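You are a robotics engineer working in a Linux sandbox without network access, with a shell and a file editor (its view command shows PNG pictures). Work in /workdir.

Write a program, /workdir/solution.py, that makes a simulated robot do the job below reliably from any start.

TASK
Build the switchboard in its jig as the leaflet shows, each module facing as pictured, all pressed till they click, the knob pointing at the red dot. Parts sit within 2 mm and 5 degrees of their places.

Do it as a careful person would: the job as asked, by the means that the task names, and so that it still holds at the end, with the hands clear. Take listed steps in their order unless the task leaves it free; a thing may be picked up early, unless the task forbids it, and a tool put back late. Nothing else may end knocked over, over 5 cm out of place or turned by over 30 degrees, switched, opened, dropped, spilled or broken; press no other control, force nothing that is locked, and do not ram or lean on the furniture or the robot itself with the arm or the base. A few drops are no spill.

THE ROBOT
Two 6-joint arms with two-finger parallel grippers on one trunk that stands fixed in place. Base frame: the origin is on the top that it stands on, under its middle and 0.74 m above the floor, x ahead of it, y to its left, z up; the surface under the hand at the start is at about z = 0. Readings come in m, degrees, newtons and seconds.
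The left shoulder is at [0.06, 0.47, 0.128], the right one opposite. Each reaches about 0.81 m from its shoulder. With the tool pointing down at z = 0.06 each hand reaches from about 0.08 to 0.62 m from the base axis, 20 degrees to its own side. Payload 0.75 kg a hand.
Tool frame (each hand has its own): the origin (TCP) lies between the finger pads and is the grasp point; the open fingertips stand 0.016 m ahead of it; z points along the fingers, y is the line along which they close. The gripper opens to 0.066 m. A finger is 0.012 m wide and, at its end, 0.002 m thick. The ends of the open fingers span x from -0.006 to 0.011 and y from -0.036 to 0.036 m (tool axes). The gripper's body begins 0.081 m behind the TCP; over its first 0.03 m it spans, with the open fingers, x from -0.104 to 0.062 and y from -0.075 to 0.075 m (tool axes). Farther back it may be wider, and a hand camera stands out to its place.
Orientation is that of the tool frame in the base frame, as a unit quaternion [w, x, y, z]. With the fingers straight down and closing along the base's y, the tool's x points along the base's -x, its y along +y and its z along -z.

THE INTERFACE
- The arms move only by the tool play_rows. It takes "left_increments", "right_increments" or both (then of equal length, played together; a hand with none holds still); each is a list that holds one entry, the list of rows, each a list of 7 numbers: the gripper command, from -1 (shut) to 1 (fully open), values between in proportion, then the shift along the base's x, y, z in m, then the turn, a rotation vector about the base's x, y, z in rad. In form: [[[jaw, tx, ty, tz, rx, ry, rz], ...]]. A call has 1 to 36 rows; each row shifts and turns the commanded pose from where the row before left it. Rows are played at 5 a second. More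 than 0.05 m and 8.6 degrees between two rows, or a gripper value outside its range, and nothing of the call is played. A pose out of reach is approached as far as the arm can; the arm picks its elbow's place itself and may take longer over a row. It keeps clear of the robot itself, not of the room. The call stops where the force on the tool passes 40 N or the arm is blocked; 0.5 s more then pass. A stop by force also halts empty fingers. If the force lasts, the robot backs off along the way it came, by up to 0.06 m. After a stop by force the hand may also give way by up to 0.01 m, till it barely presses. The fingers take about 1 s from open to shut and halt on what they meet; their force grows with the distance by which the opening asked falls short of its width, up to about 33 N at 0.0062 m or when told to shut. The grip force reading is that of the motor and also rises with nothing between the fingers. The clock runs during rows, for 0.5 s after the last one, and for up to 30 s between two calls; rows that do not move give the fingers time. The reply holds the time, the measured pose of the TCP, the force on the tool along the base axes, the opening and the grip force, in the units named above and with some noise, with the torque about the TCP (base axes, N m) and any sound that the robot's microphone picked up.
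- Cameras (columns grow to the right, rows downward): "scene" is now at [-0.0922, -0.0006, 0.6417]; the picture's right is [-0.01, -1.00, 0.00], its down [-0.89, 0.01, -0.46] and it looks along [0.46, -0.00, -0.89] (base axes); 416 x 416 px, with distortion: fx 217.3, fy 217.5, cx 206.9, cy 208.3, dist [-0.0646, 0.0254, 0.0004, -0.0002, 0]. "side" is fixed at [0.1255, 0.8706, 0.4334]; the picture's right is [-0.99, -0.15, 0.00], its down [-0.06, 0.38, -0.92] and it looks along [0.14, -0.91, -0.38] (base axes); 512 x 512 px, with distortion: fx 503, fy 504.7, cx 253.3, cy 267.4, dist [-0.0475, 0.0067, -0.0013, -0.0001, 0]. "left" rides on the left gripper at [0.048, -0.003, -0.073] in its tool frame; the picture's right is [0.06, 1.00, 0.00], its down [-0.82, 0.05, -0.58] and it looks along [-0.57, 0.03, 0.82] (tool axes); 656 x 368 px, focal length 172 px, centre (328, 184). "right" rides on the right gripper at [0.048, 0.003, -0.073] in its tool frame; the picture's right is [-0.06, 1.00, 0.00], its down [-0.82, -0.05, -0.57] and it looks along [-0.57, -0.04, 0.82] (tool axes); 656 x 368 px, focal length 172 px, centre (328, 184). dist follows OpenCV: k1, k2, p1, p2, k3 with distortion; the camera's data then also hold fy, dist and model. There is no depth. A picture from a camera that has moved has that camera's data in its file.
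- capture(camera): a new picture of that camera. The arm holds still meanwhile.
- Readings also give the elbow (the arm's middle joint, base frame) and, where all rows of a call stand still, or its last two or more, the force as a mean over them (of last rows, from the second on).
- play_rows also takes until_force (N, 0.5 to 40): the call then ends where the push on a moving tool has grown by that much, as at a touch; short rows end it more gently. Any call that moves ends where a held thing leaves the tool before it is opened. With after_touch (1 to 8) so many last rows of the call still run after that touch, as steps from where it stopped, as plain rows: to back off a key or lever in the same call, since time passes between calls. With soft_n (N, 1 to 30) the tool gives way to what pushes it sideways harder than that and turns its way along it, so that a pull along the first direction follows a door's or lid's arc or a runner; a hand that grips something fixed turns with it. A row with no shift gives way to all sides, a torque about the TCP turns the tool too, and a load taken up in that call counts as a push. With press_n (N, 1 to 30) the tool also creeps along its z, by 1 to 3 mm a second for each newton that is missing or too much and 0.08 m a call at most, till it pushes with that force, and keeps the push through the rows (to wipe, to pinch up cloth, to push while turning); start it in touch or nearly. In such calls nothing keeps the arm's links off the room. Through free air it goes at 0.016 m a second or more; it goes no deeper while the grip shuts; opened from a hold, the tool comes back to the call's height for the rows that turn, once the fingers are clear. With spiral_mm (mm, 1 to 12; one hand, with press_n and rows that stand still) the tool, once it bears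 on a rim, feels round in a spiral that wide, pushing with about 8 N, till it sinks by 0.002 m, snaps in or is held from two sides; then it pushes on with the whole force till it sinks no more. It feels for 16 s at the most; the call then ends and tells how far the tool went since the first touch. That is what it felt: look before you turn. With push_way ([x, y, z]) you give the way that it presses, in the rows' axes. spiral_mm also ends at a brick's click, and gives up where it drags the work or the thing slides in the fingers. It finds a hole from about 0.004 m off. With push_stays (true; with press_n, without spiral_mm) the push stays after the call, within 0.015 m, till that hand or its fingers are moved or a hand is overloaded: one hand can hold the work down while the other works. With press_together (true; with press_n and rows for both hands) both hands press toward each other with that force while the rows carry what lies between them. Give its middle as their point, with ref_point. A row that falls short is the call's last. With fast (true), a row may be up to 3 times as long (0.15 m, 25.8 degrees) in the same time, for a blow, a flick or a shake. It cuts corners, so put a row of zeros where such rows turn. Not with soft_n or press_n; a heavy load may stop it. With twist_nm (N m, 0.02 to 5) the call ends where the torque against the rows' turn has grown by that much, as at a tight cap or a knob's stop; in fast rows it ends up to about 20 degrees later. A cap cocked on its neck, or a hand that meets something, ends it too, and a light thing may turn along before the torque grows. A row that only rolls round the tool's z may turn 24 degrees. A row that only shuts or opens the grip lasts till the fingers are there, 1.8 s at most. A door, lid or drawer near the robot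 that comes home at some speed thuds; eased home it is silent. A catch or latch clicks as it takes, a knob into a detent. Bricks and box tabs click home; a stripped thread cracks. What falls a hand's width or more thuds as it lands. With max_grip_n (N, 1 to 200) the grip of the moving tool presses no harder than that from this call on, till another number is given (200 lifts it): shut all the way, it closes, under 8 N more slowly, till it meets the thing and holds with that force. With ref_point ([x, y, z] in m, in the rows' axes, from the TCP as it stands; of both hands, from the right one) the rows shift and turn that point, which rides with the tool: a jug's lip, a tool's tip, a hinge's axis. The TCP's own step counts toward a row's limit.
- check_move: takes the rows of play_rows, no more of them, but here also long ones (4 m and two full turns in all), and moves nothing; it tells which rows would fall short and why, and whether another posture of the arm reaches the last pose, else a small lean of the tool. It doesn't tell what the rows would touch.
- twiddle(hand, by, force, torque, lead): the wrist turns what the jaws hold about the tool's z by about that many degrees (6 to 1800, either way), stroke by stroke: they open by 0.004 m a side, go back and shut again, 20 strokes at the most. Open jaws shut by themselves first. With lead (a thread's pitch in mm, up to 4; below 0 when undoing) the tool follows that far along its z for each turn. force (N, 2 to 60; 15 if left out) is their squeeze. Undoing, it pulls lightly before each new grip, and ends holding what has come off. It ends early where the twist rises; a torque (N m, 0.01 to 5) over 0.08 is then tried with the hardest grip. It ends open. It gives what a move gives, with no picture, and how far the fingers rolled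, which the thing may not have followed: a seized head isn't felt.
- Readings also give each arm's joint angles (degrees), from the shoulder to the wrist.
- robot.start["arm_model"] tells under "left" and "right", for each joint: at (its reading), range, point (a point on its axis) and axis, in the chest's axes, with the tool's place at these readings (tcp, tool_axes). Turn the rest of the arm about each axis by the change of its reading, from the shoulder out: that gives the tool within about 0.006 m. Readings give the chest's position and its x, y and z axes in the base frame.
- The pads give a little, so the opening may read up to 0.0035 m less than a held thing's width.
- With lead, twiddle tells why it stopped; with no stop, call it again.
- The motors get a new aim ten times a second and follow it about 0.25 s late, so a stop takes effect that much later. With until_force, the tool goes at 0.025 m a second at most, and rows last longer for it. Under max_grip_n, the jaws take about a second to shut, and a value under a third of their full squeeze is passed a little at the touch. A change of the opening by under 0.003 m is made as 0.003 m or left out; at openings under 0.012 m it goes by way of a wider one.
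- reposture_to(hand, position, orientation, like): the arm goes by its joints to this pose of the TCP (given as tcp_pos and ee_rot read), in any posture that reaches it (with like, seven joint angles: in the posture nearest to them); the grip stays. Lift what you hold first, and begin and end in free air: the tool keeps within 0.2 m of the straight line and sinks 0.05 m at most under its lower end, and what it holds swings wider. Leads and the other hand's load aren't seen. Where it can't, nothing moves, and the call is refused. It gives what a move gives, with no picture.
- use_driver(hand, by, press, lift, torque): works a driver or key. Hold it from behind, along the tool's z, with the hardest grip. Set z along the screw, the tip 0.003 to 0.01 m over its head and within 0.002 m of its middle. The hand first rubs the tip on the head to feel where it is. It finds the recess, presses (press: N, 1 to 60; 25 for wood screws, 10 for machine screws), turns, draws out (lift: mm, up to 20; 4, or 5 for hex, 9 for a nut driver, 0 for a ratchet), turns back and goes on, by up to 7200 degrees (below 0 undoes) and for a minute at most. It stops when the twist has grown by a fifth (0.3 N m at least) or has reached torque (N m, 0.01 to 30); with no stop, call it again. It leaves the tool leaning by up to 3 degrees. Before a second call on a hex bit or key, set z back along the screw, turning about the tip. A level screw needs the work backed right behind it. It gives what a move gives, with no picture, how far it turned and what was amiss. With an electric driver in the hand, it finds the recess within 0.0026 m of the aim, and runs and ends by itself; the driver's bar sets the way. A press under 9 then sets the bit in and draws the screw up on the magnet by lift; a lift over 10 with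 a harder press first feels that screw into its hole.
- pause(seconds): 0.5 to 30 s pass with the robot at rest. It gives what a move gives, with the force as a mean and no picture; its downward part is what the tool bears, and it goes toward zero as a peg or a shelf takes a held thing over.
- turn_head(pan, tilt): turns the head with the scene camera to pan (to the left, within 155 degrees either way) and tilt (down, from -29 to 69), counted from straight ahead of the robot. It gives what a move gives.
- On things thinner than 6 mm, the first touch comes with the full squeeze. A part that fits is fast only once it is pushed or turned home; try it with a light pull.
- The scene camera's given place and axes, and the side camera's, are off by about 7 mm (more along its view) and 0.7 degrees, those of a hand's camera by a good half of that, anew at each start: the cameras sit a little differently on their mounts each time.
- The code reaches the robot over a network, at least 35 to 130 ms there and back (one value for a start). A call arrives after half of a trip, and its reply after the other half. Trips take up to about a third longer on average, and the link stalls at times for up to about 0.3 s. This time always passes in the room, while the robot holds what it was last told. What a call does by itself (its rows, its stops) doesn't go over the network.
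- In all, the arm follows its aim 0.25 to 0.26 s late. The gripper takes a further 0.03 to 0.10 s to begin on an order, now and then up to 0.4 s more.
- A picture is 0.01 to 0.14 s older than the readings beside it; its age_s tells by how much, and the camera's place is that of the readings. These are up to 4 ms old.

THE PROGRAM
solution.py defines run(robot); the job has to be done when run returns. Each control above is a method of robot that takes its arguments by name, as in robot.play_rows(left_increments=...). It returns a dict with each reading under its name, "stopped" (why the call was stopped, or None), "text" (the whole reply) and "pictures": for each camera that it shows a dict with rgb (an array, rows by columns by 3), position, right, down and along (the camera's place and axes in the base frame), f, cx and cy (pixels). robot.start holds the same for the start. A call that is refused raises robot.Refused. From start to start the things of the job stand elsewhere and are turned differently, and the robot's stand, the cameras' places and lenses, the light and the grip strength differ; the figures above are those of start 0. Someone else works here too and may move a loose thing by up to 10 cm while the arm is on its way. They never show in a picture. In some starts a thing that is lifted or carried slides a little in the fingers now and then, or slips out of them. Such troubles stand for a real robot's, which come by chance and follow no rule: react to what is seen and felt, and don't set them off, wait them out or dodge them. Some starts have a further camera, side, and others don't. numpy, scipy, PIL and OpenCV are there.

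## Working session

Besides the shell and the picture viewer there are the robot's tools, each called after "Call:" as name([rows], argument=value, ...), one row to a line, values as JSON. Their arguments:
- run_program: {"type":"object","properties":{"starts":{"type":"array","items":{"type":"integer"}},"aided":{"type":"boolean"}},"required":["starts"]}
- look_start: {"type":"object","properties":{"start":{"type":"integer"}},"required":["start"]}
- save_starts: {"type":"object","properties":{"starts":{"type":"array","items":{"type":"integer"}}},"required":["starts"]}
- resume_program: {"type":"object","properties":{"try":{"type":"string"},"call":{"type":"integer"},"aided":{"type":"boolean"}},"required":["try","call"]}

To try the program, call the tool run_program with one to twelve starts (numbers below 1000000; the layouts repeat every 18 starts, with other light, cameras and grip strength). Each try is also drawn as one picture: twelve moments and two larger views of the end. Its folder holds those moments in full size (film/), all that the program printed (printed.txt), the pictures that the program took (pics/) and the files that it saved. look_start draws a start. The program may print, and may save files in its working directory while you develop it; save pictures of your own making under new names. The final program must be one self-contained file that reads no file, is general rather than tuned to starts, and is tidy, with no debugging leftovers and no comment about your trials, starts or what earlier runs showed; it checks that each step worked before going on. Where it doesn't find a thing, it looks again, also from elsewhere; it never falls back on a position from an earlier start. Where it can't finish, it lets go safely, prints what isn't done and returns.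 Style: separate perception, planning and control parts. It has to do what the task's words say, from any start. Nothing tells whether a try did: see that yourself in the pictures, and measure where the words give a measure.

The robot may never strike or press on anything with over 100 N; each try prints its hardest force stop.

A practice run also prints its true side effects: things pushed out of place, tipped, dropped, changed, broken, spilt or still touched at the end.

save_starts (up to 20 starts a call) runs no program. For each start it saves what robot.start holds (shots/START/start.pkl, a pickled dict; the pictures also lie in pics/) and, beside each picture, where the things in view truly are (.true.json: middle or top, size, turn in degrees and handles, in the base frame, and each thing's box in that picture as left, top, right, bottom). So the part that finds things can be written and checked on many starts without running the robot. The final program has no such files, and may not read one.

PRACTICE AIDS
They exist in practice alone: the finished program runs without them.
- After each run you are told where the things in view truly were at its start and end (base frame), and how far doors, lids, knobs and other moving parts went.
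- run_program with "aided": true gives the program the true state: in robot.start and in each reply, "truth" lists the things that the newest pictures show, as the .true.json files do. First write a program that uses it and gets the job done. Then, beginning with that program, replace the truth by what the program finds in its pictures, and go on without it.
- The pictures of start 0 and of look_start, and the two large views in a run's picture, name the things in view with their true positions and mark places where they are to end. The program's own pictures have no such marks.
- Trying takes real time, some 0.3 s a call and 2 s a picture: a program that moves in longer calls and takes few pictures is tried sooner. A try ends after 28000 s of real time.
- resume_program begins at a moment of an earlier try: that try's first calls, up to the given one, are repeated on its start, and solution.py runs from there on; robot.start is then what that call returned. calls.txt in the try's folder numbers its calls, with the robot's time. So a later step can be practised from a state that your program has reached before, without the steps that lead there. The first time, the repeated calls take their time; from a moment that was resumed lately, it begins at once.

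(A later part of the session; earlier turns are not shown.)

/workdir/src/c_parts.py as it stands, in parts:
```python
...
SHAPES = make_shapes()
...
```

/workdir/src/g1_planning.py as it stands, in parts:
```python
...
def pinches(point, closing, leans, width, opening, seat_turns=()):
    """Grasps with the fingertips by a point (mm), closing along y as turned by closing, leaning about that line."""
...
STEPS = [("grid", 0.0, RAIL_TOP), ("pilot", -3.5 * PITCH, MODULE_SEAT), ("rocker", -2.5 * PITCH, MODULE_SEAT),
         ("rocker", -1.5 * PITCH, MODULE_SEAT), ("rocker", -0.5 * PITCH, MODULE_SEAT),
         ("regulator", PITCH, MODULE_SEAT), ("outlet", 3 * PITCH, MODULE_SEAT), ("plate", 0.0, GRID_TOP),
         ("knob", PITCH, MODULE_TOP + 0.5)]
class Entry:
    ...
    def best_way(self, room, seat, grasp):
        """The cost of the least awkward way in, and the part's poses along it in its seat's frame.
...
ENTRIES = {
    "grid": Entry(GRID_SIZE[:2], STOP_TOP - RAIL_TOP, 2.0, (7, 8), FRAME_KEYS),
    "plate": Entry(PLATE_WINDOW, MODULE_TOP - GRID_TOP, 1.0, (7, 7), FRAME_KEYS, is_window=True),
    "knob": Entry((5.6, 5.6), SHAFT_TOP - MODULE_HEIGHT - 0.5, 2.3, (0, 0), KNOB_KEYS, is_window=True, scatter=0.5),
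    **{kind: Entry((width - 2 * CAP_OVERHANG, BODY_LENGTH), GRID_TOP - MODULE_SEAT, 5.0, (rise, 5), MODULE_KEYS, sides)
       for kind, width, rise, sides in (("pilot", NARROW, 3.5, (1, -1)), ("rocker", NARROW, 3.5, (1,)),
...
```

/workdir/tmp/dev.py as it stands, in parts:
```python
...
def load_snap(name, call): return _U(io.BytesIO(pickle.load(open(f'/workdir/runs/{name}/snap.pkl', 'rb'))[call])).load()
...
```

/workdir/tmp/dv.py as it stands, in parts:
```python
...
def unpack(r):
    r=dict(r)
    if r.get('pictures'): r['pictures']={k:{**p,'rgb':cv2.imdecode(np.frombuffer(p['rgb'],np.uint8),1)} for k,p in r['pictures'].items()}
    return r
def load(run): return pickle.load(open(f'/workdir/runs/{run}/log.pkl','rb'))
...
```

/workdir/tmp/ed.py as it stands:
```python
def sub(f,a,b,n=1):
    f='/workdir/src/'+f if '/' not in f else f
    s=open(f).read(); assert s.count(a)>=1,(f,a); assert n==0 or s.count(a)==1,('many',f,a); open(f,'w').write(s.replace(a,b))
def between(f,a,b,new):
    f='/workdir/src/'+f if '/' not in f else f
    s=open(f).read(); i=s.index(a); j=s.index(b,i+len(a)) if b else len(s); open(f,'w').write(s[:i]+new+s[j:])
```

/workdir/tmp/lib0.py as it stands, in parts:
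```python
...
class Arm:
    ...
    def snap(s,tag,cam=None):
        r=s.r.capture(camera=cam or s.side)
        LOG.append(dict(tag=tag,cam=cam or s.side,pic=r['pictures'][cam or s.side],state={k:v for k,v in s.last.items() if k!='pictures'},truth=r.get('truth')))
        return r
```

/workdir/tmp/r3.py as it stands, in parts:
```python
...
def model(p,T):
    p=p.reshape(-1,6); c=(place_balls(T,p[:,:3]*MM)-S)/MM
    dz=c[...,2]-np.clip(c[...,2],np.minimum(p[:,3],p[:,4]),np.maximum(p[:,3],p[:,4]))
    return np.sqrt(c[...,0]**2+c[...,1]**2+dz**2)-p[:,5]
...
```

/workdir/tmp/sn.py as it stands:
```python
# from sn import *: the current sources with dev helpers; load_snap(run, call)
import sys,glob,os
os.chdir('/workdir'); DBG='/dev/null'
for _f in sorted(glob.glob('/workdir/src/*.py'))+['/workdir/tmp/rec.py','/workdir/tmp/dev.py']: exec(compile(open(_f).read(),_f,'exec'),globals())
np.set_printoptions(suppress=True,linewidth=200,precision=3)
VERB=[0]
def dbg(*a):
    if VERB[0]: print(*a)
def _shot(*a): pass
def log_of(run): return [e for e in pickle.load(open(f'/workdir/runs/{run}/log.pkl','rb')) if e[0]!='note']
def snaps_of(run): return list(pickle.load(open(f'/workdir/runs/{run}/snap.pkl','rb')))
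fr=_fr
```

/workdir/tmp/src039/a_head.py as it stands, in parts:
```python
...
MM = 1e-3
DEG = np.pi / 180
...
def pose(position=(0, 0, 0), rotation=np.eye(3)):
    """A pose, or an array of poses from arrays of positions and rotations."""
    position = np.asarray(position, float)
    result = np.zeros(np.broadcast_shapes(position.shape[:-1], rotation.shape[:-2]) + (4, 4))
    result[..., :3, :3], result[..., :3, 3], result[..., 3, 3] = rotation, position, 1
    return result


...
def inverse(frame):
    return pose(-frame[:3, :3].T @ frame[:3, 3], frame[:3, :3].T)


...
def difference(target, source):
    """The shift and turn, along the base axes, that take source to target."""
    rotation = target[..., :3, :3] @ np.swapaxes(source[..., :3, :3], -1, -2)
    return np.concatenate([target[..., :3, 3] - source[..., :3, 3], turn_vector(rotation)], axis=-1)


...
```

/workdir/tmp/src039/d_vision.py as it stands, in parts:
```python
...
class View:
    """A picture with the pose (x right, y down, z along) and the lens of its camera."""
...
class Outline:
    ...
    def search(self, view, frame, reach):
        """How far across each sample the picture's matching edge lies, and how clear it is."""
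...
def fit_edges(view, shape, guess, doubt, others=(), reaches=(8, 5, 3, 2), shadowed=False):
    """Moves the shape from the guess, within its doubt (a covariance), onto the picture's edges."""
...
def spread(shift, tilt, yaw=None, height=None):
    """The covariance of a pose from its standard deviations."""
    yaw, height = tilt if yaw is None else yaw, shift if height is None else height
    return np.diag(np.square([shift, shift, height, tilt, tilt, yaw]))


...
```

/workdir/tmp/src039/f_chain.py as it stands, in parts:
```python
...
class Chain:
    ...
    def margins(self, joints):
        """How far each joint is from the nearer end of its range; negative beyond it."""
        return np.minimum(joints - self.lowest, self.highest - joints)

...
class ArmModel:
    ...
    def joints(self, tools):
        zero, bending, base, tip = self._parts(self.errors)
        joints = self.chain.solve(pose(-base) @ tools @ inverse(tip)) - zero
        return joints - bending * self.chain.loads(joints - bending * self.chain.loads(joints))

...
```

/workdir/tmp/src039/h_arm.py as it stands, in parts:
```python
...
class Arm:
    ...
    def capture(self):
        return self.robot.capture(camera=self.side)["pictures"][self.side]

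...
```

```bash
cd /workdir/tmp && python3 - <<'EOF'
from sn import *
import glob,re
job=load_snap('043_start104',479)
arm=job.bench.arms[0]
L=log_of('043_start104')
print('errors',np.degrees(arm.model.errors[:10]),arm.model.errors[10:16]*1000, np.degrees(job.bench.arms[1].model.errors[:10]))
print(L[482][1])
seat=job.bench.jig.frame@pose((23*MM,0,22*MM))
room=job.bench.room(arm,arm.part,at_board=True)
for c,way in ENTRIES['regulator'].ways.items():
    j=arm.model.joints(seat@way@arm.grasp.tool); print(c,np.degrees(j[[0,1,2,3,4,6,8,-1],0]))
print(ENTRIES['regulator'].best_way(room,seat,arm.grasp)[0])
# all shortfalls in all runs
for r in sorted(glob.glob('/workdir/runs/0[34]*_start*/log.pkl')):
    name=r.split('/')[-2]
    if int(name[:3])<34: continue
    try: L=log_of(name)
    except Exception as e: continue
    for i,e in enumerate(L):
        if isinstance(e[2],dict) and 'out of reach' in e[2].get('text',''):
            m=re.search(r'(left|right) hand out of reach.*?\((.*)\)',e[2]['text']); s=m.group(1)
            print(name,i,s,e[2][s+'_joint angles'],m.group(2)[:90])
EOF
```

```text
errors [ 0.659  0.379 -0.561  0.398 -1.917  2.56  -0.218  0.839  0.166 -0.375] [-6.317  1.255 -1.246 -0.295  0.143 -0.635] [ 0.472  0.217 -0.04  -2.392 -0.547  0.165 -0.331 -0.07   0.397 -0.041]
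{'left_increments': [[[-1.0, 0.00033880528631308193, 0.004436067875560522, 0.010143632229112493, -0.049711212723061865, -0.044976919862929315, 0.008789832429543221], [-1.0, -0.00018923704651707673, 0.0013086944848943877, -0.003246690191335222, -0.027325779128086265, -0.03339707699339673, 0.0021617065446059578], [-1.0, 0.00043547658096348973, 0.0012585241102732042, -0.0036290748079184365, -0.025588756560778993, -0.03567517137362505, 0.0058906372436641295], [-1.0, -0.0002396815907639016, 0.001269439806286174, -0.003198334546811843, -0.02749156385783264, -0.033322221542373125, 0.0018617003471711076]]]}
(1, 1) [-77.627 -77.627 -77.627 -77.627 -77.639 -77.664 -77.676 -75.211]
(1, -1) [-71.004 -71.004 -71.004 -71.004 -71.025 -71.066 -71.087 -75.211]
0.483316886359616
034_start115 244 right [64.1, 34.7, 0.0, 71.7, -1.0, 72.6, -24.8] row 1: the arm can't take that pose from this posture; short by 0.0 m and 3.0 degrees
034_start115 269 right [62.9, 30.2, 0.0, 79.2, -1.0, 69.8, -25.6] row 1: the arm can't take that pose from this posture; short by 0.0 m and 4.0 degrees
035_start115 244 right [64.1, 34.7, 0.0, 71.7, -1.0, 72.6, -24.8] row 1: the arm can't take that pose from this posture; short by 0.0 m and 3.0 degrees
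035_start115 269 right [62.9, 30.2, 0.0, 79.2, -1.0, 69.8, -25.6] row 1: the arm can't take that pose from this posture; short by 0.0 m and 4.0 degrees
036_start133 148 right [65.3, 38.6, 0.0, 64.1, -1.5, 76.5, -22.9] row 1: the arm can't take that pose from this posture; short by 0.0 m and 3.0 degrees
036_start133 229 right [63.5, 34.0, 0.0, 72.3, 0.2, 72.3, -25.5] row 1: the arm can't take that pose from this posture; short by 0.0 m and 3.0 degrees
036_start133 280 right [62.5, 30.0, 0.0, 79.5, -0.1, 69.3, -26.0] row 1: the arm can't take that pose from this posture; short by 0.0 m and 4.0 degrees
036_start133 379 right [59.5, 21.0, 0.0, 94.3, -1.1, 63.0, -29.1] row 1: the arm can't take that pose from this posture; short by 0.0 m and 4.0 degrees
036_start133 403 right [55.7, 14.0, 0.0, 104.9, -1.7, 60.6, 147.4] row 1: the arm can't take that pose from this posture; short by 0.0 m and 3.0 degrees
037_start125 24 right [76.5, 38.5, 0.0, 56.1, -28.2, 90.0, 17.3] row 7: the arm would meet the robot's body; short by 0.003 m and 1.0 degrees
037_start128 333 right [70.9, 32.9, 0.0, 75.6, 4.4, 54.2, -19.7] row 1: the arm can't take that pose from this posture; short by 0.0 m and 4.0 degrees
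037_start136 296 right [58.7, 38.0, 0.0, 66.6, 9.1, 60.1, 144.2] row 1: the arm can't take that pose from this posture; short by 0.0 m and 5.0 degrees
037_start136 321 right [57.3, 33.4, 0.0, 74.2, 8.4, 58.7, -37.6] row 1: the arm can't take that pose from this posture; short by 0.0 m and 5.0 degrees
037_start136 346 right [57.9, 34.6, 0.0, 71.3, -0.3, 73.0, -33.7] row 1: the arm can't take that pose from this posture; short by 0.0 m and 4.0 degrees
037_start136 437 right [56.3, 31.2, 0.0, 75.7, 10.3, 59.4, 140.7] row 1: the arm can't take that pose from this posture; short by 0.0 m and 6.0 degrees
039_start138 110 left [61.9, 29.9, 0.0, 79.6, -0.6, 71.6, -27.6] row 1: the arm can't take that pose from this posture; short by 0.0 m and 3.0 degrees
039_start139 13 left [76.6, 41.7, 0.0, 48.2, -27.0, 96.2, -14.2] row 18: the arm would meet the robot's body; short by 0.006 m and 2.0 degrees
039_start146 349 right [71.3, 32.8, 0.0, 75.0, 3.5, 54.8, -18.6] row 1: the arm can't take that pose from this posture; short by 0.0 m and 5.0 degrees
039_start147 13 left [76.6, 41.8, 0.0, 48.2, -24.2, 93.4, -11.6] row 18: the arm would meet the robot's body; short by 0.007 m and 2.0 degrees
041_start104 303 right [76.6, 17.4, 0.0, 87.4, -0.3, 77.7, -12.3] row 1: the arm would meet the robot's body; short by 0.004 m and 1.0 degrees
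041_start104 306 right [76.6, 17.8, 0.0, 87.0, -0.3, 77.9, -12.5] row 1: the arm would meet the robot's body; short by 0.009 m and 4.0 degrees
041_start104 309 right [76.5, 17.9, 0.0, 86.7, -0.1, 78.5, -12.8] row 1: the arm would meet the robot's body; short by 0.009 m and 4.0 degrees
041_start104 312 right [76.7, 18.2, 0.0, 86.5, -0.5, 78.7, -12.3] row 1: the arm would meet the robot's body; short by 0.008 m and 3.0 degrees
041_start107 24 right [76.5, 38.6, 0.0, 55.0, -28.4, 91.1, 15.6] row 7: the arm would meet the robot's body; short by 0.003 m and 1.0 degrees
043_start100 434 right [57.0, 32.5, 0.0, 75.8, 9.9, 56.8, -38.2] row 1: the arm can't take that pose from this posture; short by 0.0 m and 4.0 degrees
043_start100 459 right [57.1, 32.2, 0.0, 75.3, 1.7, 68.4, -34.6] row 1: the arm can't take that pose from this posture; short by 0.0 m and 4.0 degrees
043_start100 564 right [56.8, 28.9, 0.0, 80.3, 9.9, 52.9, 151.3] row 1: the arm can't take that pose from this posture; short by 0.0 m and 4.0 degrees
043_start104 274 right [76.5, 17.7, 0.0, 86.8, -0.2, 78.7, -12.8] row 1: the arm would meet the robot's body; short by 0.004 m and 1.0 degrees
043_start104 358 right [76.6, 17.3, 0.0, 87.1, -0.3, 78.2, -12.6] row 1: the arm would meet the robot's body; short by 0.006 m and 2.0 degrees
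043_start104 361 right [76.5, 17.3, 0.0, 87.2, -0.3, 77.8, -12.7] row 1: the arm would meet the robot's body; short by 0.011 m and 5.0 degrees
043_start104 364 right [76.5, 17.7, 0.0, 86.8, -0.3, 78.4, -12.7] row 1: the arm would meet the robot's body; short by 0.011 m and 4.0 degrees
043_start104 367 right [76.7, 17.5, 0.0, 87.1, -0.4, 78.2, -12.6] row 1: the arm would meet the robot's body; short by 0.011 m and 4.0 degrees
043_start104 370 right [76.7, 17.9, 0.0, 86.4, -0.6, 78.7, -12.2] row 1: the arm would meet the robot's body; short by 0.009 m and 4.0 degrees
043_start104 373 right [76.6, 17.6, 0.0, 86.8, -0.3, 78.5, -12.7] row 1: the arm would meet the robot's body; short by 0.01 m and 4.0 degrees
043_start104 482 left [76.7, 13.7, 0.0, 95.0, 1.3, 53.9, -12.7] row 3: the arm would meet the robot's body; short by 0.004 m and 3.0 degrees
043_start104 485 left [76.6, 13.8, 0.0, 93.6, 1.4, 56.4, -12.1] row 2: the arm would meet the robot's body; short by 0.006 m and 3.0 degrees
043_start104 488 left [76.5, 13.8, 0.0, 93.3, 1.6, 56.7, -12.2] row 2: the arm would meet the robot's body; short by 0.007 m and 3.0 degrees
043_start104 491 left [76.6, 13.5, 0.0, 94.0, 1.4, 55.6, -12.2] row 2: the arm would meet the robot's body; short by 0.006 m and 3.0 degrees
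043_start104 494 left [76.5, 13.6, 0.0, 93.7, 1.8, 56.2, -12.6] row 2: the arm would meet the robot's body; short by 0.007 m and 3.0 degrees
043_start104 497 left [76.5, 13.9, 0.0, 93.3, 1.6, 56.7, -12.2] row 2: the arm would meet the robot's body; short by 0.007 m and 3.0 degrees
043_start104 530 right [76.5, 16.3, 0.0, 88.7, 3.4, 61.2, -13.7] row 1: the arm would meet the robot's body; short by 0.013 m and 3.0 degrees
043_start106 341 right [67.8, 29.8, 0.0, 80.6, 9.2, 54.8, -28.9] row 1: the arm can't take that pose from this posture; short by 0.0 m and 4.0 degrees
043_start107 24 right [76.4, 39.1, 0.0, 54.3, -28.1, 91.4, 15.5] row 7: the arm would meet the robot's body; short by 0.003 m and 1.0 degrees
```

```bash
cd /workdir && cat > solution.py <<'EOF'
def run(robot):
    robot.capture(camera="right")
EOF
```

```text
(no output)
```

Call:
resume_program(try="043_start103", call=516)

```text
start 103: the program ran to its end; ended at 827 s after 1 calls; force stops 0; side effects: board knob is still touched; picture: runs/044_start103/film.png
truly, at the start (base frame, m): module grid middle [0.151, 0.255, 0.005], turned 149.0 degrees; pilot light middle [0.463, -0.227, 0.011], turned 115.0 degrees; rocker switch middle [0.233, -0.259, 0.011], turned -33.0 degrees; rocker switch middle [0.323, -0.436, 0.011], turned 136.0 degrees; rocker switch middle [0.457, -0.103, 0.011], turned 103.0 degrees; fan regulator middle [0.288, -0.53, 0.019], turned -26.0 degrees; outlet module middle [0.339, -0.315, 0.015], turned -82.0 degrees; regulator knob middle [0.473, -0.377, 0.007], turned -22.0 degrees; face plate middle [0.502, 0.205, 0.005], turned -88.0 degrees; switchboard leaflet middle [0.611, -0.172, 0.133], turned -88.0 degrees
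truly, at the end (base frame, m): module grid middle [0.338, -0.08, 0.035], turned -90.0 degrees; pilot light middle [0.337, 0.0, 0.038], turned 90.0 degrees; rocker switch middle [0.337, -0.046, 0.039], turned -91.0 degrees; rocker switch middle [0.338, -0.069, 0.039], turned -90.0 degrees; rocker switch middle [0.337, -0.023, 0.039], turned -91.0 degrees; fan regulator middle [0.338, -0.103, 0.041], turned -90.0 degrees; outlet module middle [0.338, -0.149, 0.037], turned -90.0 degrees; regulator knob middle [0.337, -0.104, 0.059], turned -94.0 degrees; face plate middle [0.338, -0.08, 0.045], turned -90.0 degrees; switchboard leaflet middle [0.611, -0.172, 0.133], turned -88.0 degrees; green spool middle [0.449, 0.79, 0.031], turned -180.0 degrees
```

```bash
cd /workdir/tmp && sed -n 266,282p ../src/g1_planning.py; python3 - <<'EOF'
from sn import *
import glob,re
seen=set()
for r in sorted(glob.glob('/workdir/runs/0[2-4]*_start*/snap.pkl'))[::-1]:
    name=r.split('/')[-2]; st=int(name.split('start')[1])
    if st in seen: continue
    try: job=load_snap(name,snaps_of(name)[0])
    except Exception as e: continue
    seen.add(st)
    if job.bench.jig.frame[0,3]>0.26: continue
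    out=[]
    for kind,x,z in STEPS[1:7]:
        seat=job.bench.jig.frame@pose((x*MM,0,z*MM)); row=[]
        for lean in (15,27):
            row.append(max(np.degrees(arm.chain.margins(arm.model.joints(seat@g.tool))[0]) for arm in job.bench.arms for g in pinches((0,0,24.5),np.eye(3),(lean,-lean),45,58)))
        out.append('%.1f/%.1f'%tuple(row))
    print(name,st%18,job.bench.jig.frame[:2,3],out)
EOF
```

```text
                + pinches((0, 0, KNOB_HEIGHT / 2), along_y, steep, KNOB_WIDTH, 45))
    width, seat_turns = NARROW if kind in NARROW_KINDS else WIDE, SEAT_TURNS.get(kind, (0,))
    grasps = (pinches((0, 0, 24.5), along_y, slight, MODULE_LENGTH, 58, seat_turns)
              + pinches((0, 0, 22.5), along_y, steep, MODULE_LENGTH, 58, seat_turns)
              + pinches((0, 0, 22.5), along_x, slight + steep, width, width + 13))
    endways = [side * 90 + lean for side in (1, -1) for lean in slanted]
    return grasps + (pinches((0, 0, 16.2), along_z, endways, 32.4, 48) if width == NARROW else [])


def rough_grasps(part):
    """Grasps for a small part that are askew to the planned ones, each with a cost for being so."""
    for grasp in grasps_for(part.kind):
        pinch = part.frame @ grasp.tool @ PINCH
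        for skew, roll in product((0, 10, -10, 18, -18), (0, 12, -12)):
            askew = moved(pinch, np.r_[0, 0, 0, skew * DEG * Z]) @ pose(rotation=spin(0, roll * DEG))
            across = 2 * np.abs(carry(inverse(askew) @ part.frame, part.shape.corners)[:, 1]).max()
            opening = min(across + 12 * MM, FULL_OPENING)
043_start106 16 [0.232 0.014] ['15.1/18.8', '13.4/16.7', '11.9/14.8', '10.5/13.2', '9.4/11.8', '12.0/14.9']
043_start104 14 [ 0.168 -0.017] ['5.5/8.3', '4.2/6.7', '3.1/5.3', '2.1/4.0', '0.9/2.4', '2.5/4.7']
042_start142 16 [0.232 0.029] ['15.2/18.9', '13.4/16.8', '11.9/14.9', '10.5/13.2', '9.3/11.6', '11.9/14.7']
039_start146 2 [0.239 0.078] ['20.2/25.0', '18.0/22.2', '16.0/19.8', '14.2/17.6', '11.9/14.7', '9.3/11.6']
039_start140 14 [ 0.165 -0.013] ['4.9/7.5', '3.7/6.0', '2.6/4.7', '1.7/3.5', '0.6/2.3', '2.5/4.6']
038_start134 8 [ 0.244 -0.088] ['9.5/11.8', '10.1/12.6', '11.4/14.3', '12.9/16.1', '15.5/19.3', '19.7/24.5']
037_start128 2 [0.242 0.065] ['20.0/24.7', '17.8/22.0', '15.8/19.6', '14.1/17.4', '11.8/14.6', '9.2/11.5']
037_start124 16 [0.248 0.011] ['15.2/18.8', '13.4/16.7', '11.9/14.8', '10.5/13.2', '9.5/11.8', '12.1/15.0']
031_start122 14 [ 0.163 -0.011] ['3.1/5.4', '2.1/4.1', '1.1/2.9', '1.0/2.6', '2.3/4.2', '4.5/7.0']
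031_start116 8 [ 0.227 -0.086] ['9.6/12.0', '10.1/12.6', '11.4/14.2', '12.9/16.0', '15.4/19.1', '19.6/24.3']
030_start110 2 [0.218 0.068] ['19.9/24.7', '17.7/21.9', '15.8/19.5', '14.1/17.4', '11.8/14.6', '9.2/11.6']
027_start34 16 [0.239 0.013] ['15.1/18.8', '13.4/16.7', '11.9/14.8', '10.5/13.1', '9.5/11.8', '12.1/15.0']
027_start32 14 [ 0.162 -0.015] ['4.9/7.5', '3.7/6.0', '2.6/4.7', '1.7/3.5', '0.8/2.5', '2.7/4.8']
027_start26 8 [ 0.23  -0.078] ['9.6/11.9', '10.1/12.7', '11.5/14.3', '12.9/16.1', '15.5/19.2', '19.5/24.2']
027_start20 2 [0.243 0.074] ['20.5/25.3', '18.2/22.5', '16.2/20.0', '14.4/17.8', '12.1/15.0', '9.5/11.8']
```

```bash
cd /workdir/tmp && ls ../runs/044_start103/pics | tail -4; python3 - <<'EOF'
import cv2,glob,numpy as np
a=sorted(glob.glob('/workdir/runs/044_start103/pics/*right.png'))[-1]
from sn import *
L=log_of('043_start103')
import dv
b=dv.unpack(L[509][2])['pictures']['right']['rgb'][...,::-1]
a=cv2.imread(a)
ims=[cv2.resize(np.uint8(255*(np.ascontiguousarray(i[110:290,240:420])/255.)**0.6),None,fx=4,fy=4,interpolation=cv2.INTER_CUBIC) for i in (b,a)]
cv2.imwrite('/workdir/tmp/a.png',np.hstack(ims))
EOF
```

```text
565_right.json
565_right.pngTraceback (most recent call last):
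  File "<stdin>", line 5, in <module>
ModuleNotFoundError: No module named 'dv'
```

```bash
cd /workdir/tmp && python3 - <<'EOF'
import cv2,glob,numpy as np,sys
sys.path.insert(0,'/workdir/tmp')
a=sorted(glob.glob('/workdir/runs/044_start103/pics/*right.png'))[-1]
from sn import *
L=log_of('043_start103')
b=unpack(L[509][2])['pictures']['right']['rgb'][...,::-1]
a=cv2.imread(a)
ims=[cv2.resize(np.uint8(255*(np.ascontiguousarray(i[110:290,240:420])/255.)**0.6),None,fx=4,fy=4,interpolation=cv2.INTER_CUBIC) for i in (b,a)]
cv2.imwrite('/workdir/tmp/a.png',np.hstack(ims))
EOF
```

```text
Traceback (most recent call last):
  File "<stdin>", line 6, in <module>
NameError: name 'unpack' is not defined
```

View /workdir/tmp/a.png

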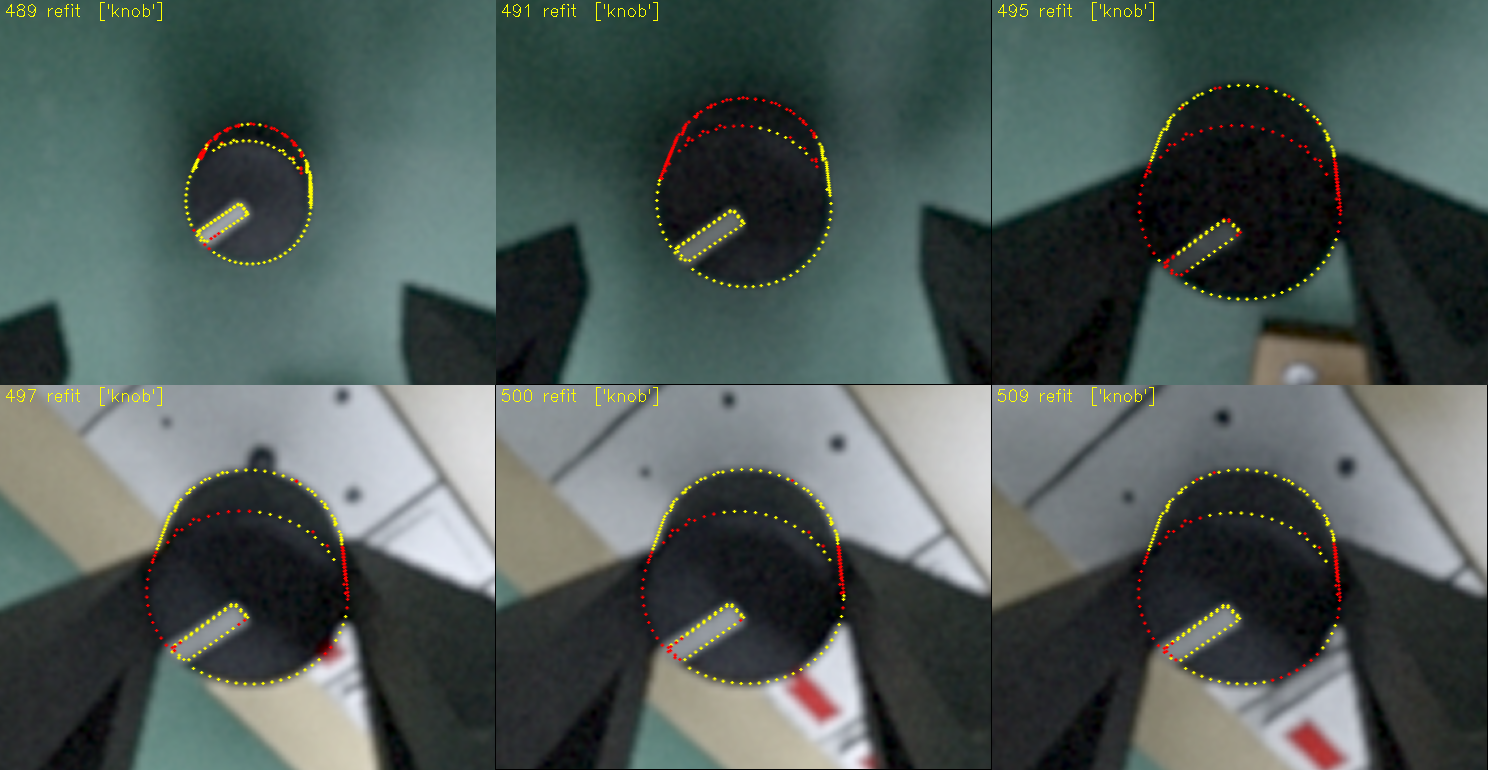

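```bash
cd /workdir/tmp && cat dv.py | head -30; python3 - <<'EOF'
import cv2,glob,numpy as np,sys
a=cv2.imread('/workdir/runs/044_start103/pics/565_right.png')
fs=sorted(glob.glob('/workdir/runs/043_start103/pics/*right.png')); print(fs[-3:])
b=cv2.imread(fs[-1])
ims=[cv2.resize(np.uint8(255*(np.ascontiguousarray(i[110:290,240:420])/255.)**0.6),None,fx=4,fy=4,interpolation=cv2.INTER_CUBIC) for i in (b,a)]
cv2.imwrite('/workdir/tmp/a.png',np.hstack(ims))
EOF
```

```text
import pickle,numpy as np,sys,glob,cv2
_g={}
for _n in sorted(glob.glob('/workdir/src/*.py'))+['/workdir/tmp/rec.py','/workdir/tmp/xlib.py']: exec(compile(open(_n).read(),_n,'exec'),_g)
globals().update(_g)
np.set_printoptions(precision=2,suppress=True,linewidth=200,sign=' ')
def read_pose(r, side):
    w,x,y,z = r[side+'_ee_rot']; return pose(r[side+'_tcp_pos'], Rotation.from_quat([x,y,z,w]).as_matrix())
def unpack(r):
    r=dict(r)
    if r.get('pictures'): r['pictures']={k:{**p,'rgb':cv2.imdecode(np.frombuffer(p['rgb'],np.uint8),1)} for k,p in r['pictures'].items()}
    return r
def load(run): return pickle.load(open(f'/workdir/runs/{run}/log.pkl','rb'))
def sheet(ims,cols,out='/workdir/tmp/a.png'):
    h=max(i.shape[0] for i in ims); w=max(i.shape[1] for i in ims)
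    ims=[cv2.copyMakeBorder(np.ascontiguousarray(i),0,h-i.shape[0],0,w-i.shape[1],0) for i in ims]
    while len(ims)%cols: ims.append(np.zeros_like(ims[0]))
    cv2.imwrite(out,np.vstack([np.hstack(ims[i:i+cols]) for i in range(0,len(ims),cols)]))
def draw(view,things,sc=2,gamma=0.6):
    im=cv2.resize((255*(view.rgb/255)**gamma).astype(np.uint8),None,fx=sc,fy=sc,interpolation=cv2.INTER_CUBIC)
    for i,(sh,fr) in enumerate(things):
        o=Outline(view,sh,fr,[t for j,t in enumerate(things) if j!=i])
        if len(o)==0: continue
        px,_=o.in_picture(view,fr); off,cl=o.search(view,fr,2)
        for u,a,c in zip(px,off,cl):
            cv2.circle(im,tuple(np.round(((u+.5)*sc-.5)*8).astype(int)),8,(255,255,0) if abs(a)<.9 and c>.35 else (255,0,0),-1,cv2.LINE_AA,3)
    return im[:,:,::-1]
['/workdir/runs/043_start103/pics/544_right.png', '/workdir/runs/043_start103/pics/547_right.png', '/workdir/runs/043_start103/pics/556_right.png']
```

View /workdir/tmp/a.png

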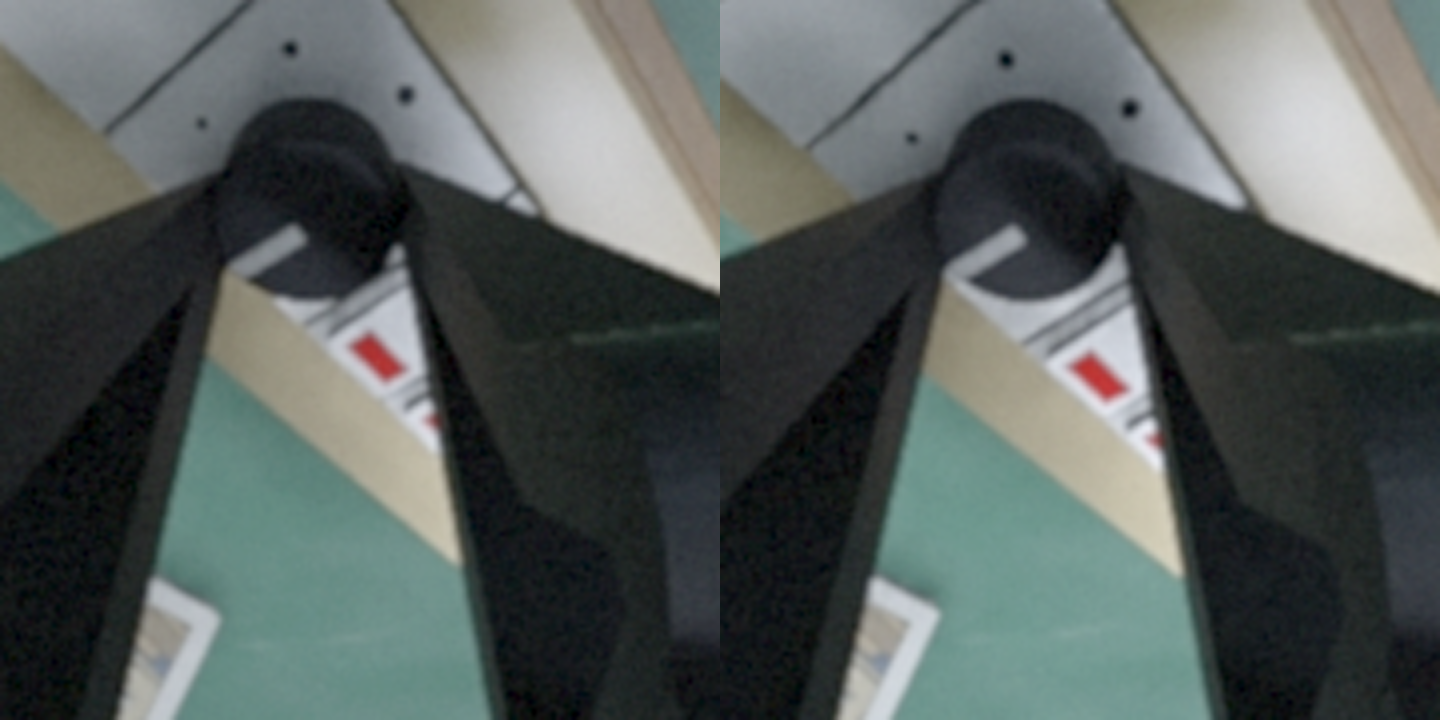

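```bash
cd /workdir/tmp && cat > k1.py <<'EOF'
import sys; sys.path.insert(0,'/workdir/tmp')
from dv import *
def shots(run):
    n=-1; out={}
    for e in load(run):
        if e[0]!='note':
            n+=1
            if e[0]=='capture': out[n]=[e,None,[]]
        elif e[2][0]=='fit' and n in out: out[n][1]=e[2][1]; out[n][2]+=e[2][3]
    return {n:v for n,v in out.items() if v[2] and v[2][-1][0]=='knob'}
def cases(run):
    for n,(e,fr,th) in list(shots(run).items())[-6:]:
        r=unpack(e[2]); side,pic=list(r['pictures'].items())[0]
        yield n,View(pic,fr),th[-1][1],r[side+'_grip_width']
if __name__=='__main__':
  for run,truth in (('043_start100',2),('043_start103',-4),('043_start106',0),('043_start107',-1),('042_start142',0)):
    print(run,truth)
    for n,v,f,w in cases(run):
        row=[]
        for sh,ti,tw in ((0.5,0.7,0.7),(0.5,0.7,8),(1,3,8),(2,6,8)):
            ax=np.r_[0,0,0,f[:3,2]]
            fit=fit_edges(v,SHAPES['knob'],f,spread(sh*MM,ti*DEG)+np.outer(ax,ax)*(tw*DEG)**2,(),(3,2,2,2),shadowed=w<0.03)
            d=difference(inverse(f)@fit.frame,np.eye(4)); row.append(f'{np.degrees(d[5]):5.1f} t{np.degrees(d[3:5]).round(0)} {fit.agreement:.2f}')
        print('  ',n,f'{w*1000:.0f}',' | '.join(row))
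EOF
python3 k1.py
```

```text
043_start100 2Traceback (most recent call last):
  File "/workdir/tmp/k1.py", line 18, in <module>
    for n,v,f,w in cases(run):
                   ~~~~~^^^^^
  File "/workdir/tmp/k1.py", line 14, in cases
    yield n,View(pic,fr),th[-1][1],r[side+'_grip_width']
                                   ~^^^^^^^^^^^^^^^^^^^^
KeyError: 'right_grip_width'
```

```bash
cd /workdir/tmp && python3 - <<'EOF'
from ed import *
sub('/workdir/tmp/k1.py',"""            if e[0]=='capture': out[n]=[e,None,[]]""","""            if isinstance(e[2],dict) and 'left_grip_width' in e[2]: last=e[2]
            if e[0]=='capture': out[n]=[e,None,[],last]""")
sub('/workdir/tmp/k1.py',"for n,(e,fr,th) in","for n,(e,fr,th,last) in")
sub('/workdir/tmp/k1.py',"r[side+'_grip_width']","last[side+'_grip_width']")
EOF
python3 k1.py
```

```text
043_start100 2
   539 45  -0.0 t[-0. -0.] 1.00 |  -0.0 t[-0. -0.] 1.00 |  -0.0 t[-0. -0.] 1.00 |  -0.0 t[-0. -0.] 1.00
   541 45  -0.0 t[-0.  0.] 0.76 |   0.0 t[-0.  0.] 0.76 |  -0.1 t[-0.  0.] 0.80 |   0.2 t[-1.  1.] 0.81
   545 24  -0.3 t[ 0. -0.] 0.89 |  -0.7 t[-0. -0.] 0.89 |  -0.8 t[-0. -0.] 0.95 |  -0.8 t[-0. -0.] 0.95
   548 24   1.3 t[-0.  0.] 0.95 |   2.7 t[-0.  1.] 0.95 |   3.0 t[-1.  2.] 0.97 |   2.9 t[-1.  2.] 0.97
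   551 24   1.0 t[-0.  0.] 0.92 |   2.0 t[-0.  1.] 0.96 |   2.2 t[-1.  2.] 0.96 |   2.2 t[-1.  2.] 0.96
   560 24   0.8 t[-0.  0.] 0.93 |   1.5 t[-0.  0.] 0.92 |   1.5 t[-1.  1.] 0.97 |   1.5 t[-1.  1.] 0.97
043_start103 -4
   489 45  -0.0 t[-0. -0.] 0.69 |  -0.1 t[-0. -0.] 0.69 |  -0.2 t[-1. -1.] 0.70 |  -0.2 t[-1. -1.] 0.71
   491 45  -0.0 t[-0.  0.] 0.59 |   0.1 t[-0.  0.] 0.59 |   0.1 t[ 0. -0.] 0.67 |   0.1 t[-0. -0.] 0.67
   495 24  -0.4 t[-0.  0.] 0.67 |  -1.8 t[-0.  0.] 0.64 |  -1.3 t[-1. -0.] 0.71 |  -1.1 t[-1. -0.] 0.72
   497 24  -0.4 t[-0.  0.] 0.73 |  -2.2 t[-0.  0.] 0.72 |  -1.9 t[-0.  0.] 0.72 |  -2.4 t[ 0.  0.] 0.73
   500 24  -0.2 t[-0.  0.] 0.73 |  -2.6 t[-0.  0.] 0.75 |  -2.3 t[-0.  0.] 0.74 |  -2.2 t[-0.  0.] 0.74
   509 24  -0.4 t[-0.  0.] 0.68 |  -2.4 t[-0.  0.] 0.69 |  -2.2 t[-0.  0.] 0.70 |  -2.3 t[-0.  0.] 0.70
043_start106 0
   433 24  -0.1 t[-0.  0.] 0.87 |  -0.1 t[-0.  0.] 0.87 |  -0.0 t[-0.  0.] 0.87 |   0.0 t[-0.  0.] 0.86
   435 24   0.2 t[ 0.  0.] 0.89 |   0.5 t[ 0.  0.] 0.88 |   0.5 t[ 2.  0.] 0.88 |   0.6 t[ 3.  0.] 0.87
   438 24   0.2 t[ 0.  0.] 0.87 |   0.4 t[ 0.  0.] 0.87 |   0.5 t[ 2.  0.] 0.89 |   0.6 t[ 2.  0.] 0.89
   447 24   0.3 t[ 0.  0.] 0.90 |   0.5 t[ 0.  0.] 0.90 |   0.6 t[ 1.  0.] 0.89 |   0.5 t[ 2.  0.] 0.89
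   451 24   0.1 t[ 0.  0.] 0.88 |   0.3 t[ 0.  0.] 0.89 |   0.2 t[ 1.  0.] 0.88 |   0.2 t[ 1.  0.] 0.87
   460 24   0.1 t[ 0.  0.] 0.89 |   0.2 t[ 0.  0.] 0.89 |   0.1 t[ 1. -0.] 0.89 |   0.1 t[ 1. -0.] 0.88
043_start107 -1
   478 24  -0.2 t[ 0.  0.] 0.78 |  -0.6 t[-0.  0.] 0.78 |  -0.6 t[-3.  0.] 0.81 |  -0.7 t[-3.  0.] 0.82
   480 24  -0.1 t[-0.  0.] 0.74 |  -0.3 t[-0.  0.] 0.74 |  -0.7 t[-2. -0.] 0.75 |  -0.9 t[-2. -0.] 0.73
   483 24  -0.0 t[-0. -0.] 0.77 |  -0.2 t[-0. -0.] 0.76 |  -0.5 t[-1. -0.] 0.75 |  -0.6 t[-1. -0.] 0.75
   492 24  -0.0 t[-0.  0.] 0.75 |  -0.1 t[-0.  0.] 0.75 |   0.0 t[-0. -0.] 0.76 |  -0.0 t[-0. -0.] 0.75
   496 24   0.1 t[-0. -0.] 0.75 |   0.1 t[-0. -0.] 0.76 |  -0.1 t[-0. -0.] 0.75 |  -0.1 t[-0. -0.] 0.75
   505 24   0.1 t[-0.  0.] 0.70 |   0.3 t[-0.  0.] 0.69 |  -0.0 t[-1.  0.] 0.68 |  -0.0 t[-1.  0.] 0.69
042_start142 0
   384 24  -0.3 t[-0.  0.] 0.85 |  -1.2 t[-0. -0.] 0.81 |  -2.4 t[-0. -1.] 0.82 |  -2.7 t[-0. -1.] 0.81
   386 24  -0.1 t[ 0. -0.] 0.82 |  -0.1 t[ 0. -0.] 0.82 |  -0.7 t[ 1. -0.] 0.80 |  -0.7 t[ 1. -0.] 0.80
   389 24  -0.1 t[ 0. -0.] 0.83 |  -0.2 t[ 0. -0.] 0.83 |  -0.7 t[ 0. -0.] 0.83 |  -0.7 t[ 1. -0.] 0.83
   398 24  -0.2 t[ 0. -0.] 0.82 |  -0.6 t[ 0. -0.] 0.82 |  -0.5 t[ 0. -0.] 0.83 |  -0.5 t[ 0. -0.] 0.83
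   402 24  -0.1 t[ 0.  0.] 0.84 |  -0.2 t[ 0.  0.] 0.83 |  -0.4 t[ 0. -0.] 0.85 |  -0.4 t[ 0. -0.] 0.85
   411 24  -0.2 t[ 0. -0.] 0.84 |  -0.3 t[ 0. -0.] 0.85 |  -0.4 t[ 0. -0.] 0.86 |  -0.4 t[ 0. -0.] 0.86
```

```bash
cd /workdir/tmp && cat > k2.py <<'EOF'
from k1 import *
import glob
for run in sorted(r.split('/')[-1] for r in glob.glob('/workdir/runs/03[79]_*'))+['043_start100','043_start103']:
    row=[]
    try: cs=list(cases(run))
    except Exception as e: continue
    for n,v,f,w in cs:
        if w>0.03: continue
        tool=None
        ax=np.r_[0,0,0,f[:3,2]]
        fit=fit_edges(v,SHAPES['knob'],f,spread(0.5*MM,0.7*DEG)+np.outer(ax,ax)*(3*DEG)**2,(),(3,2,2),shadowed=True)
        d=difference(inverse(f)@fit.frame,np.eye(4)); row.append(f'{np.degrees(d[5]):5.1f}')
    print(run,' '.join(row))
EOF
python3 k2.py
```

```text
037_start124  -0.4   0.5   0.3   0.1
037_start125   0.9   1.2   0.8   0.7
037_start126  -0.2   0.2   0.3   0.5
037_start127  -0.0   0.2   0.3   0.3   0.1
037_start128   0.0  -0.2   0.5   0.6
037_start129  -0.2   0.2   0.1   0.1
037_start130   0.2  -0.7  -0.7  -0.8
037_start131  -0.5  -0.4  -0.3  -0.4
037_start132  -1.4  -0.2  -0.2   0.0
037_start134 
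037_start135  -1.0  -0.5  -0.2   0.6
037_start136   0.0  -0.1  -0.2  -0.1  -0.0  -0.1
039_start137 
039_start138   1.1  -1.1  -1.1  -1.2
039_start139   1.0   1.0   0.4   0.6   0.8   0.3
039_start140  -0.7   0.5   0.4   0.2
039_start141   0.7   3.1   2.9   2.3
039_start142  -1.3  -0.1  -0.4  -0.4
039_start143   0.6   0.9   0.2   0.4   0.5   0.1
039_start144   0.2   0.1   0.1   0.8
039_start145   0.2   0.6   0.9   1.2   1.1   1.4
039_start146   0.1  -0.1   0.1  -0.1
039_start147  -0.2   0.3   0.1   0.1
039_start148   0.4   0.1  -0.1  -0.1  -0.2  -0.0
043_start100  -0.6   2.5   1.9   1.4
043_start103  -1.5  -1.6  -1.3  -1.9
```

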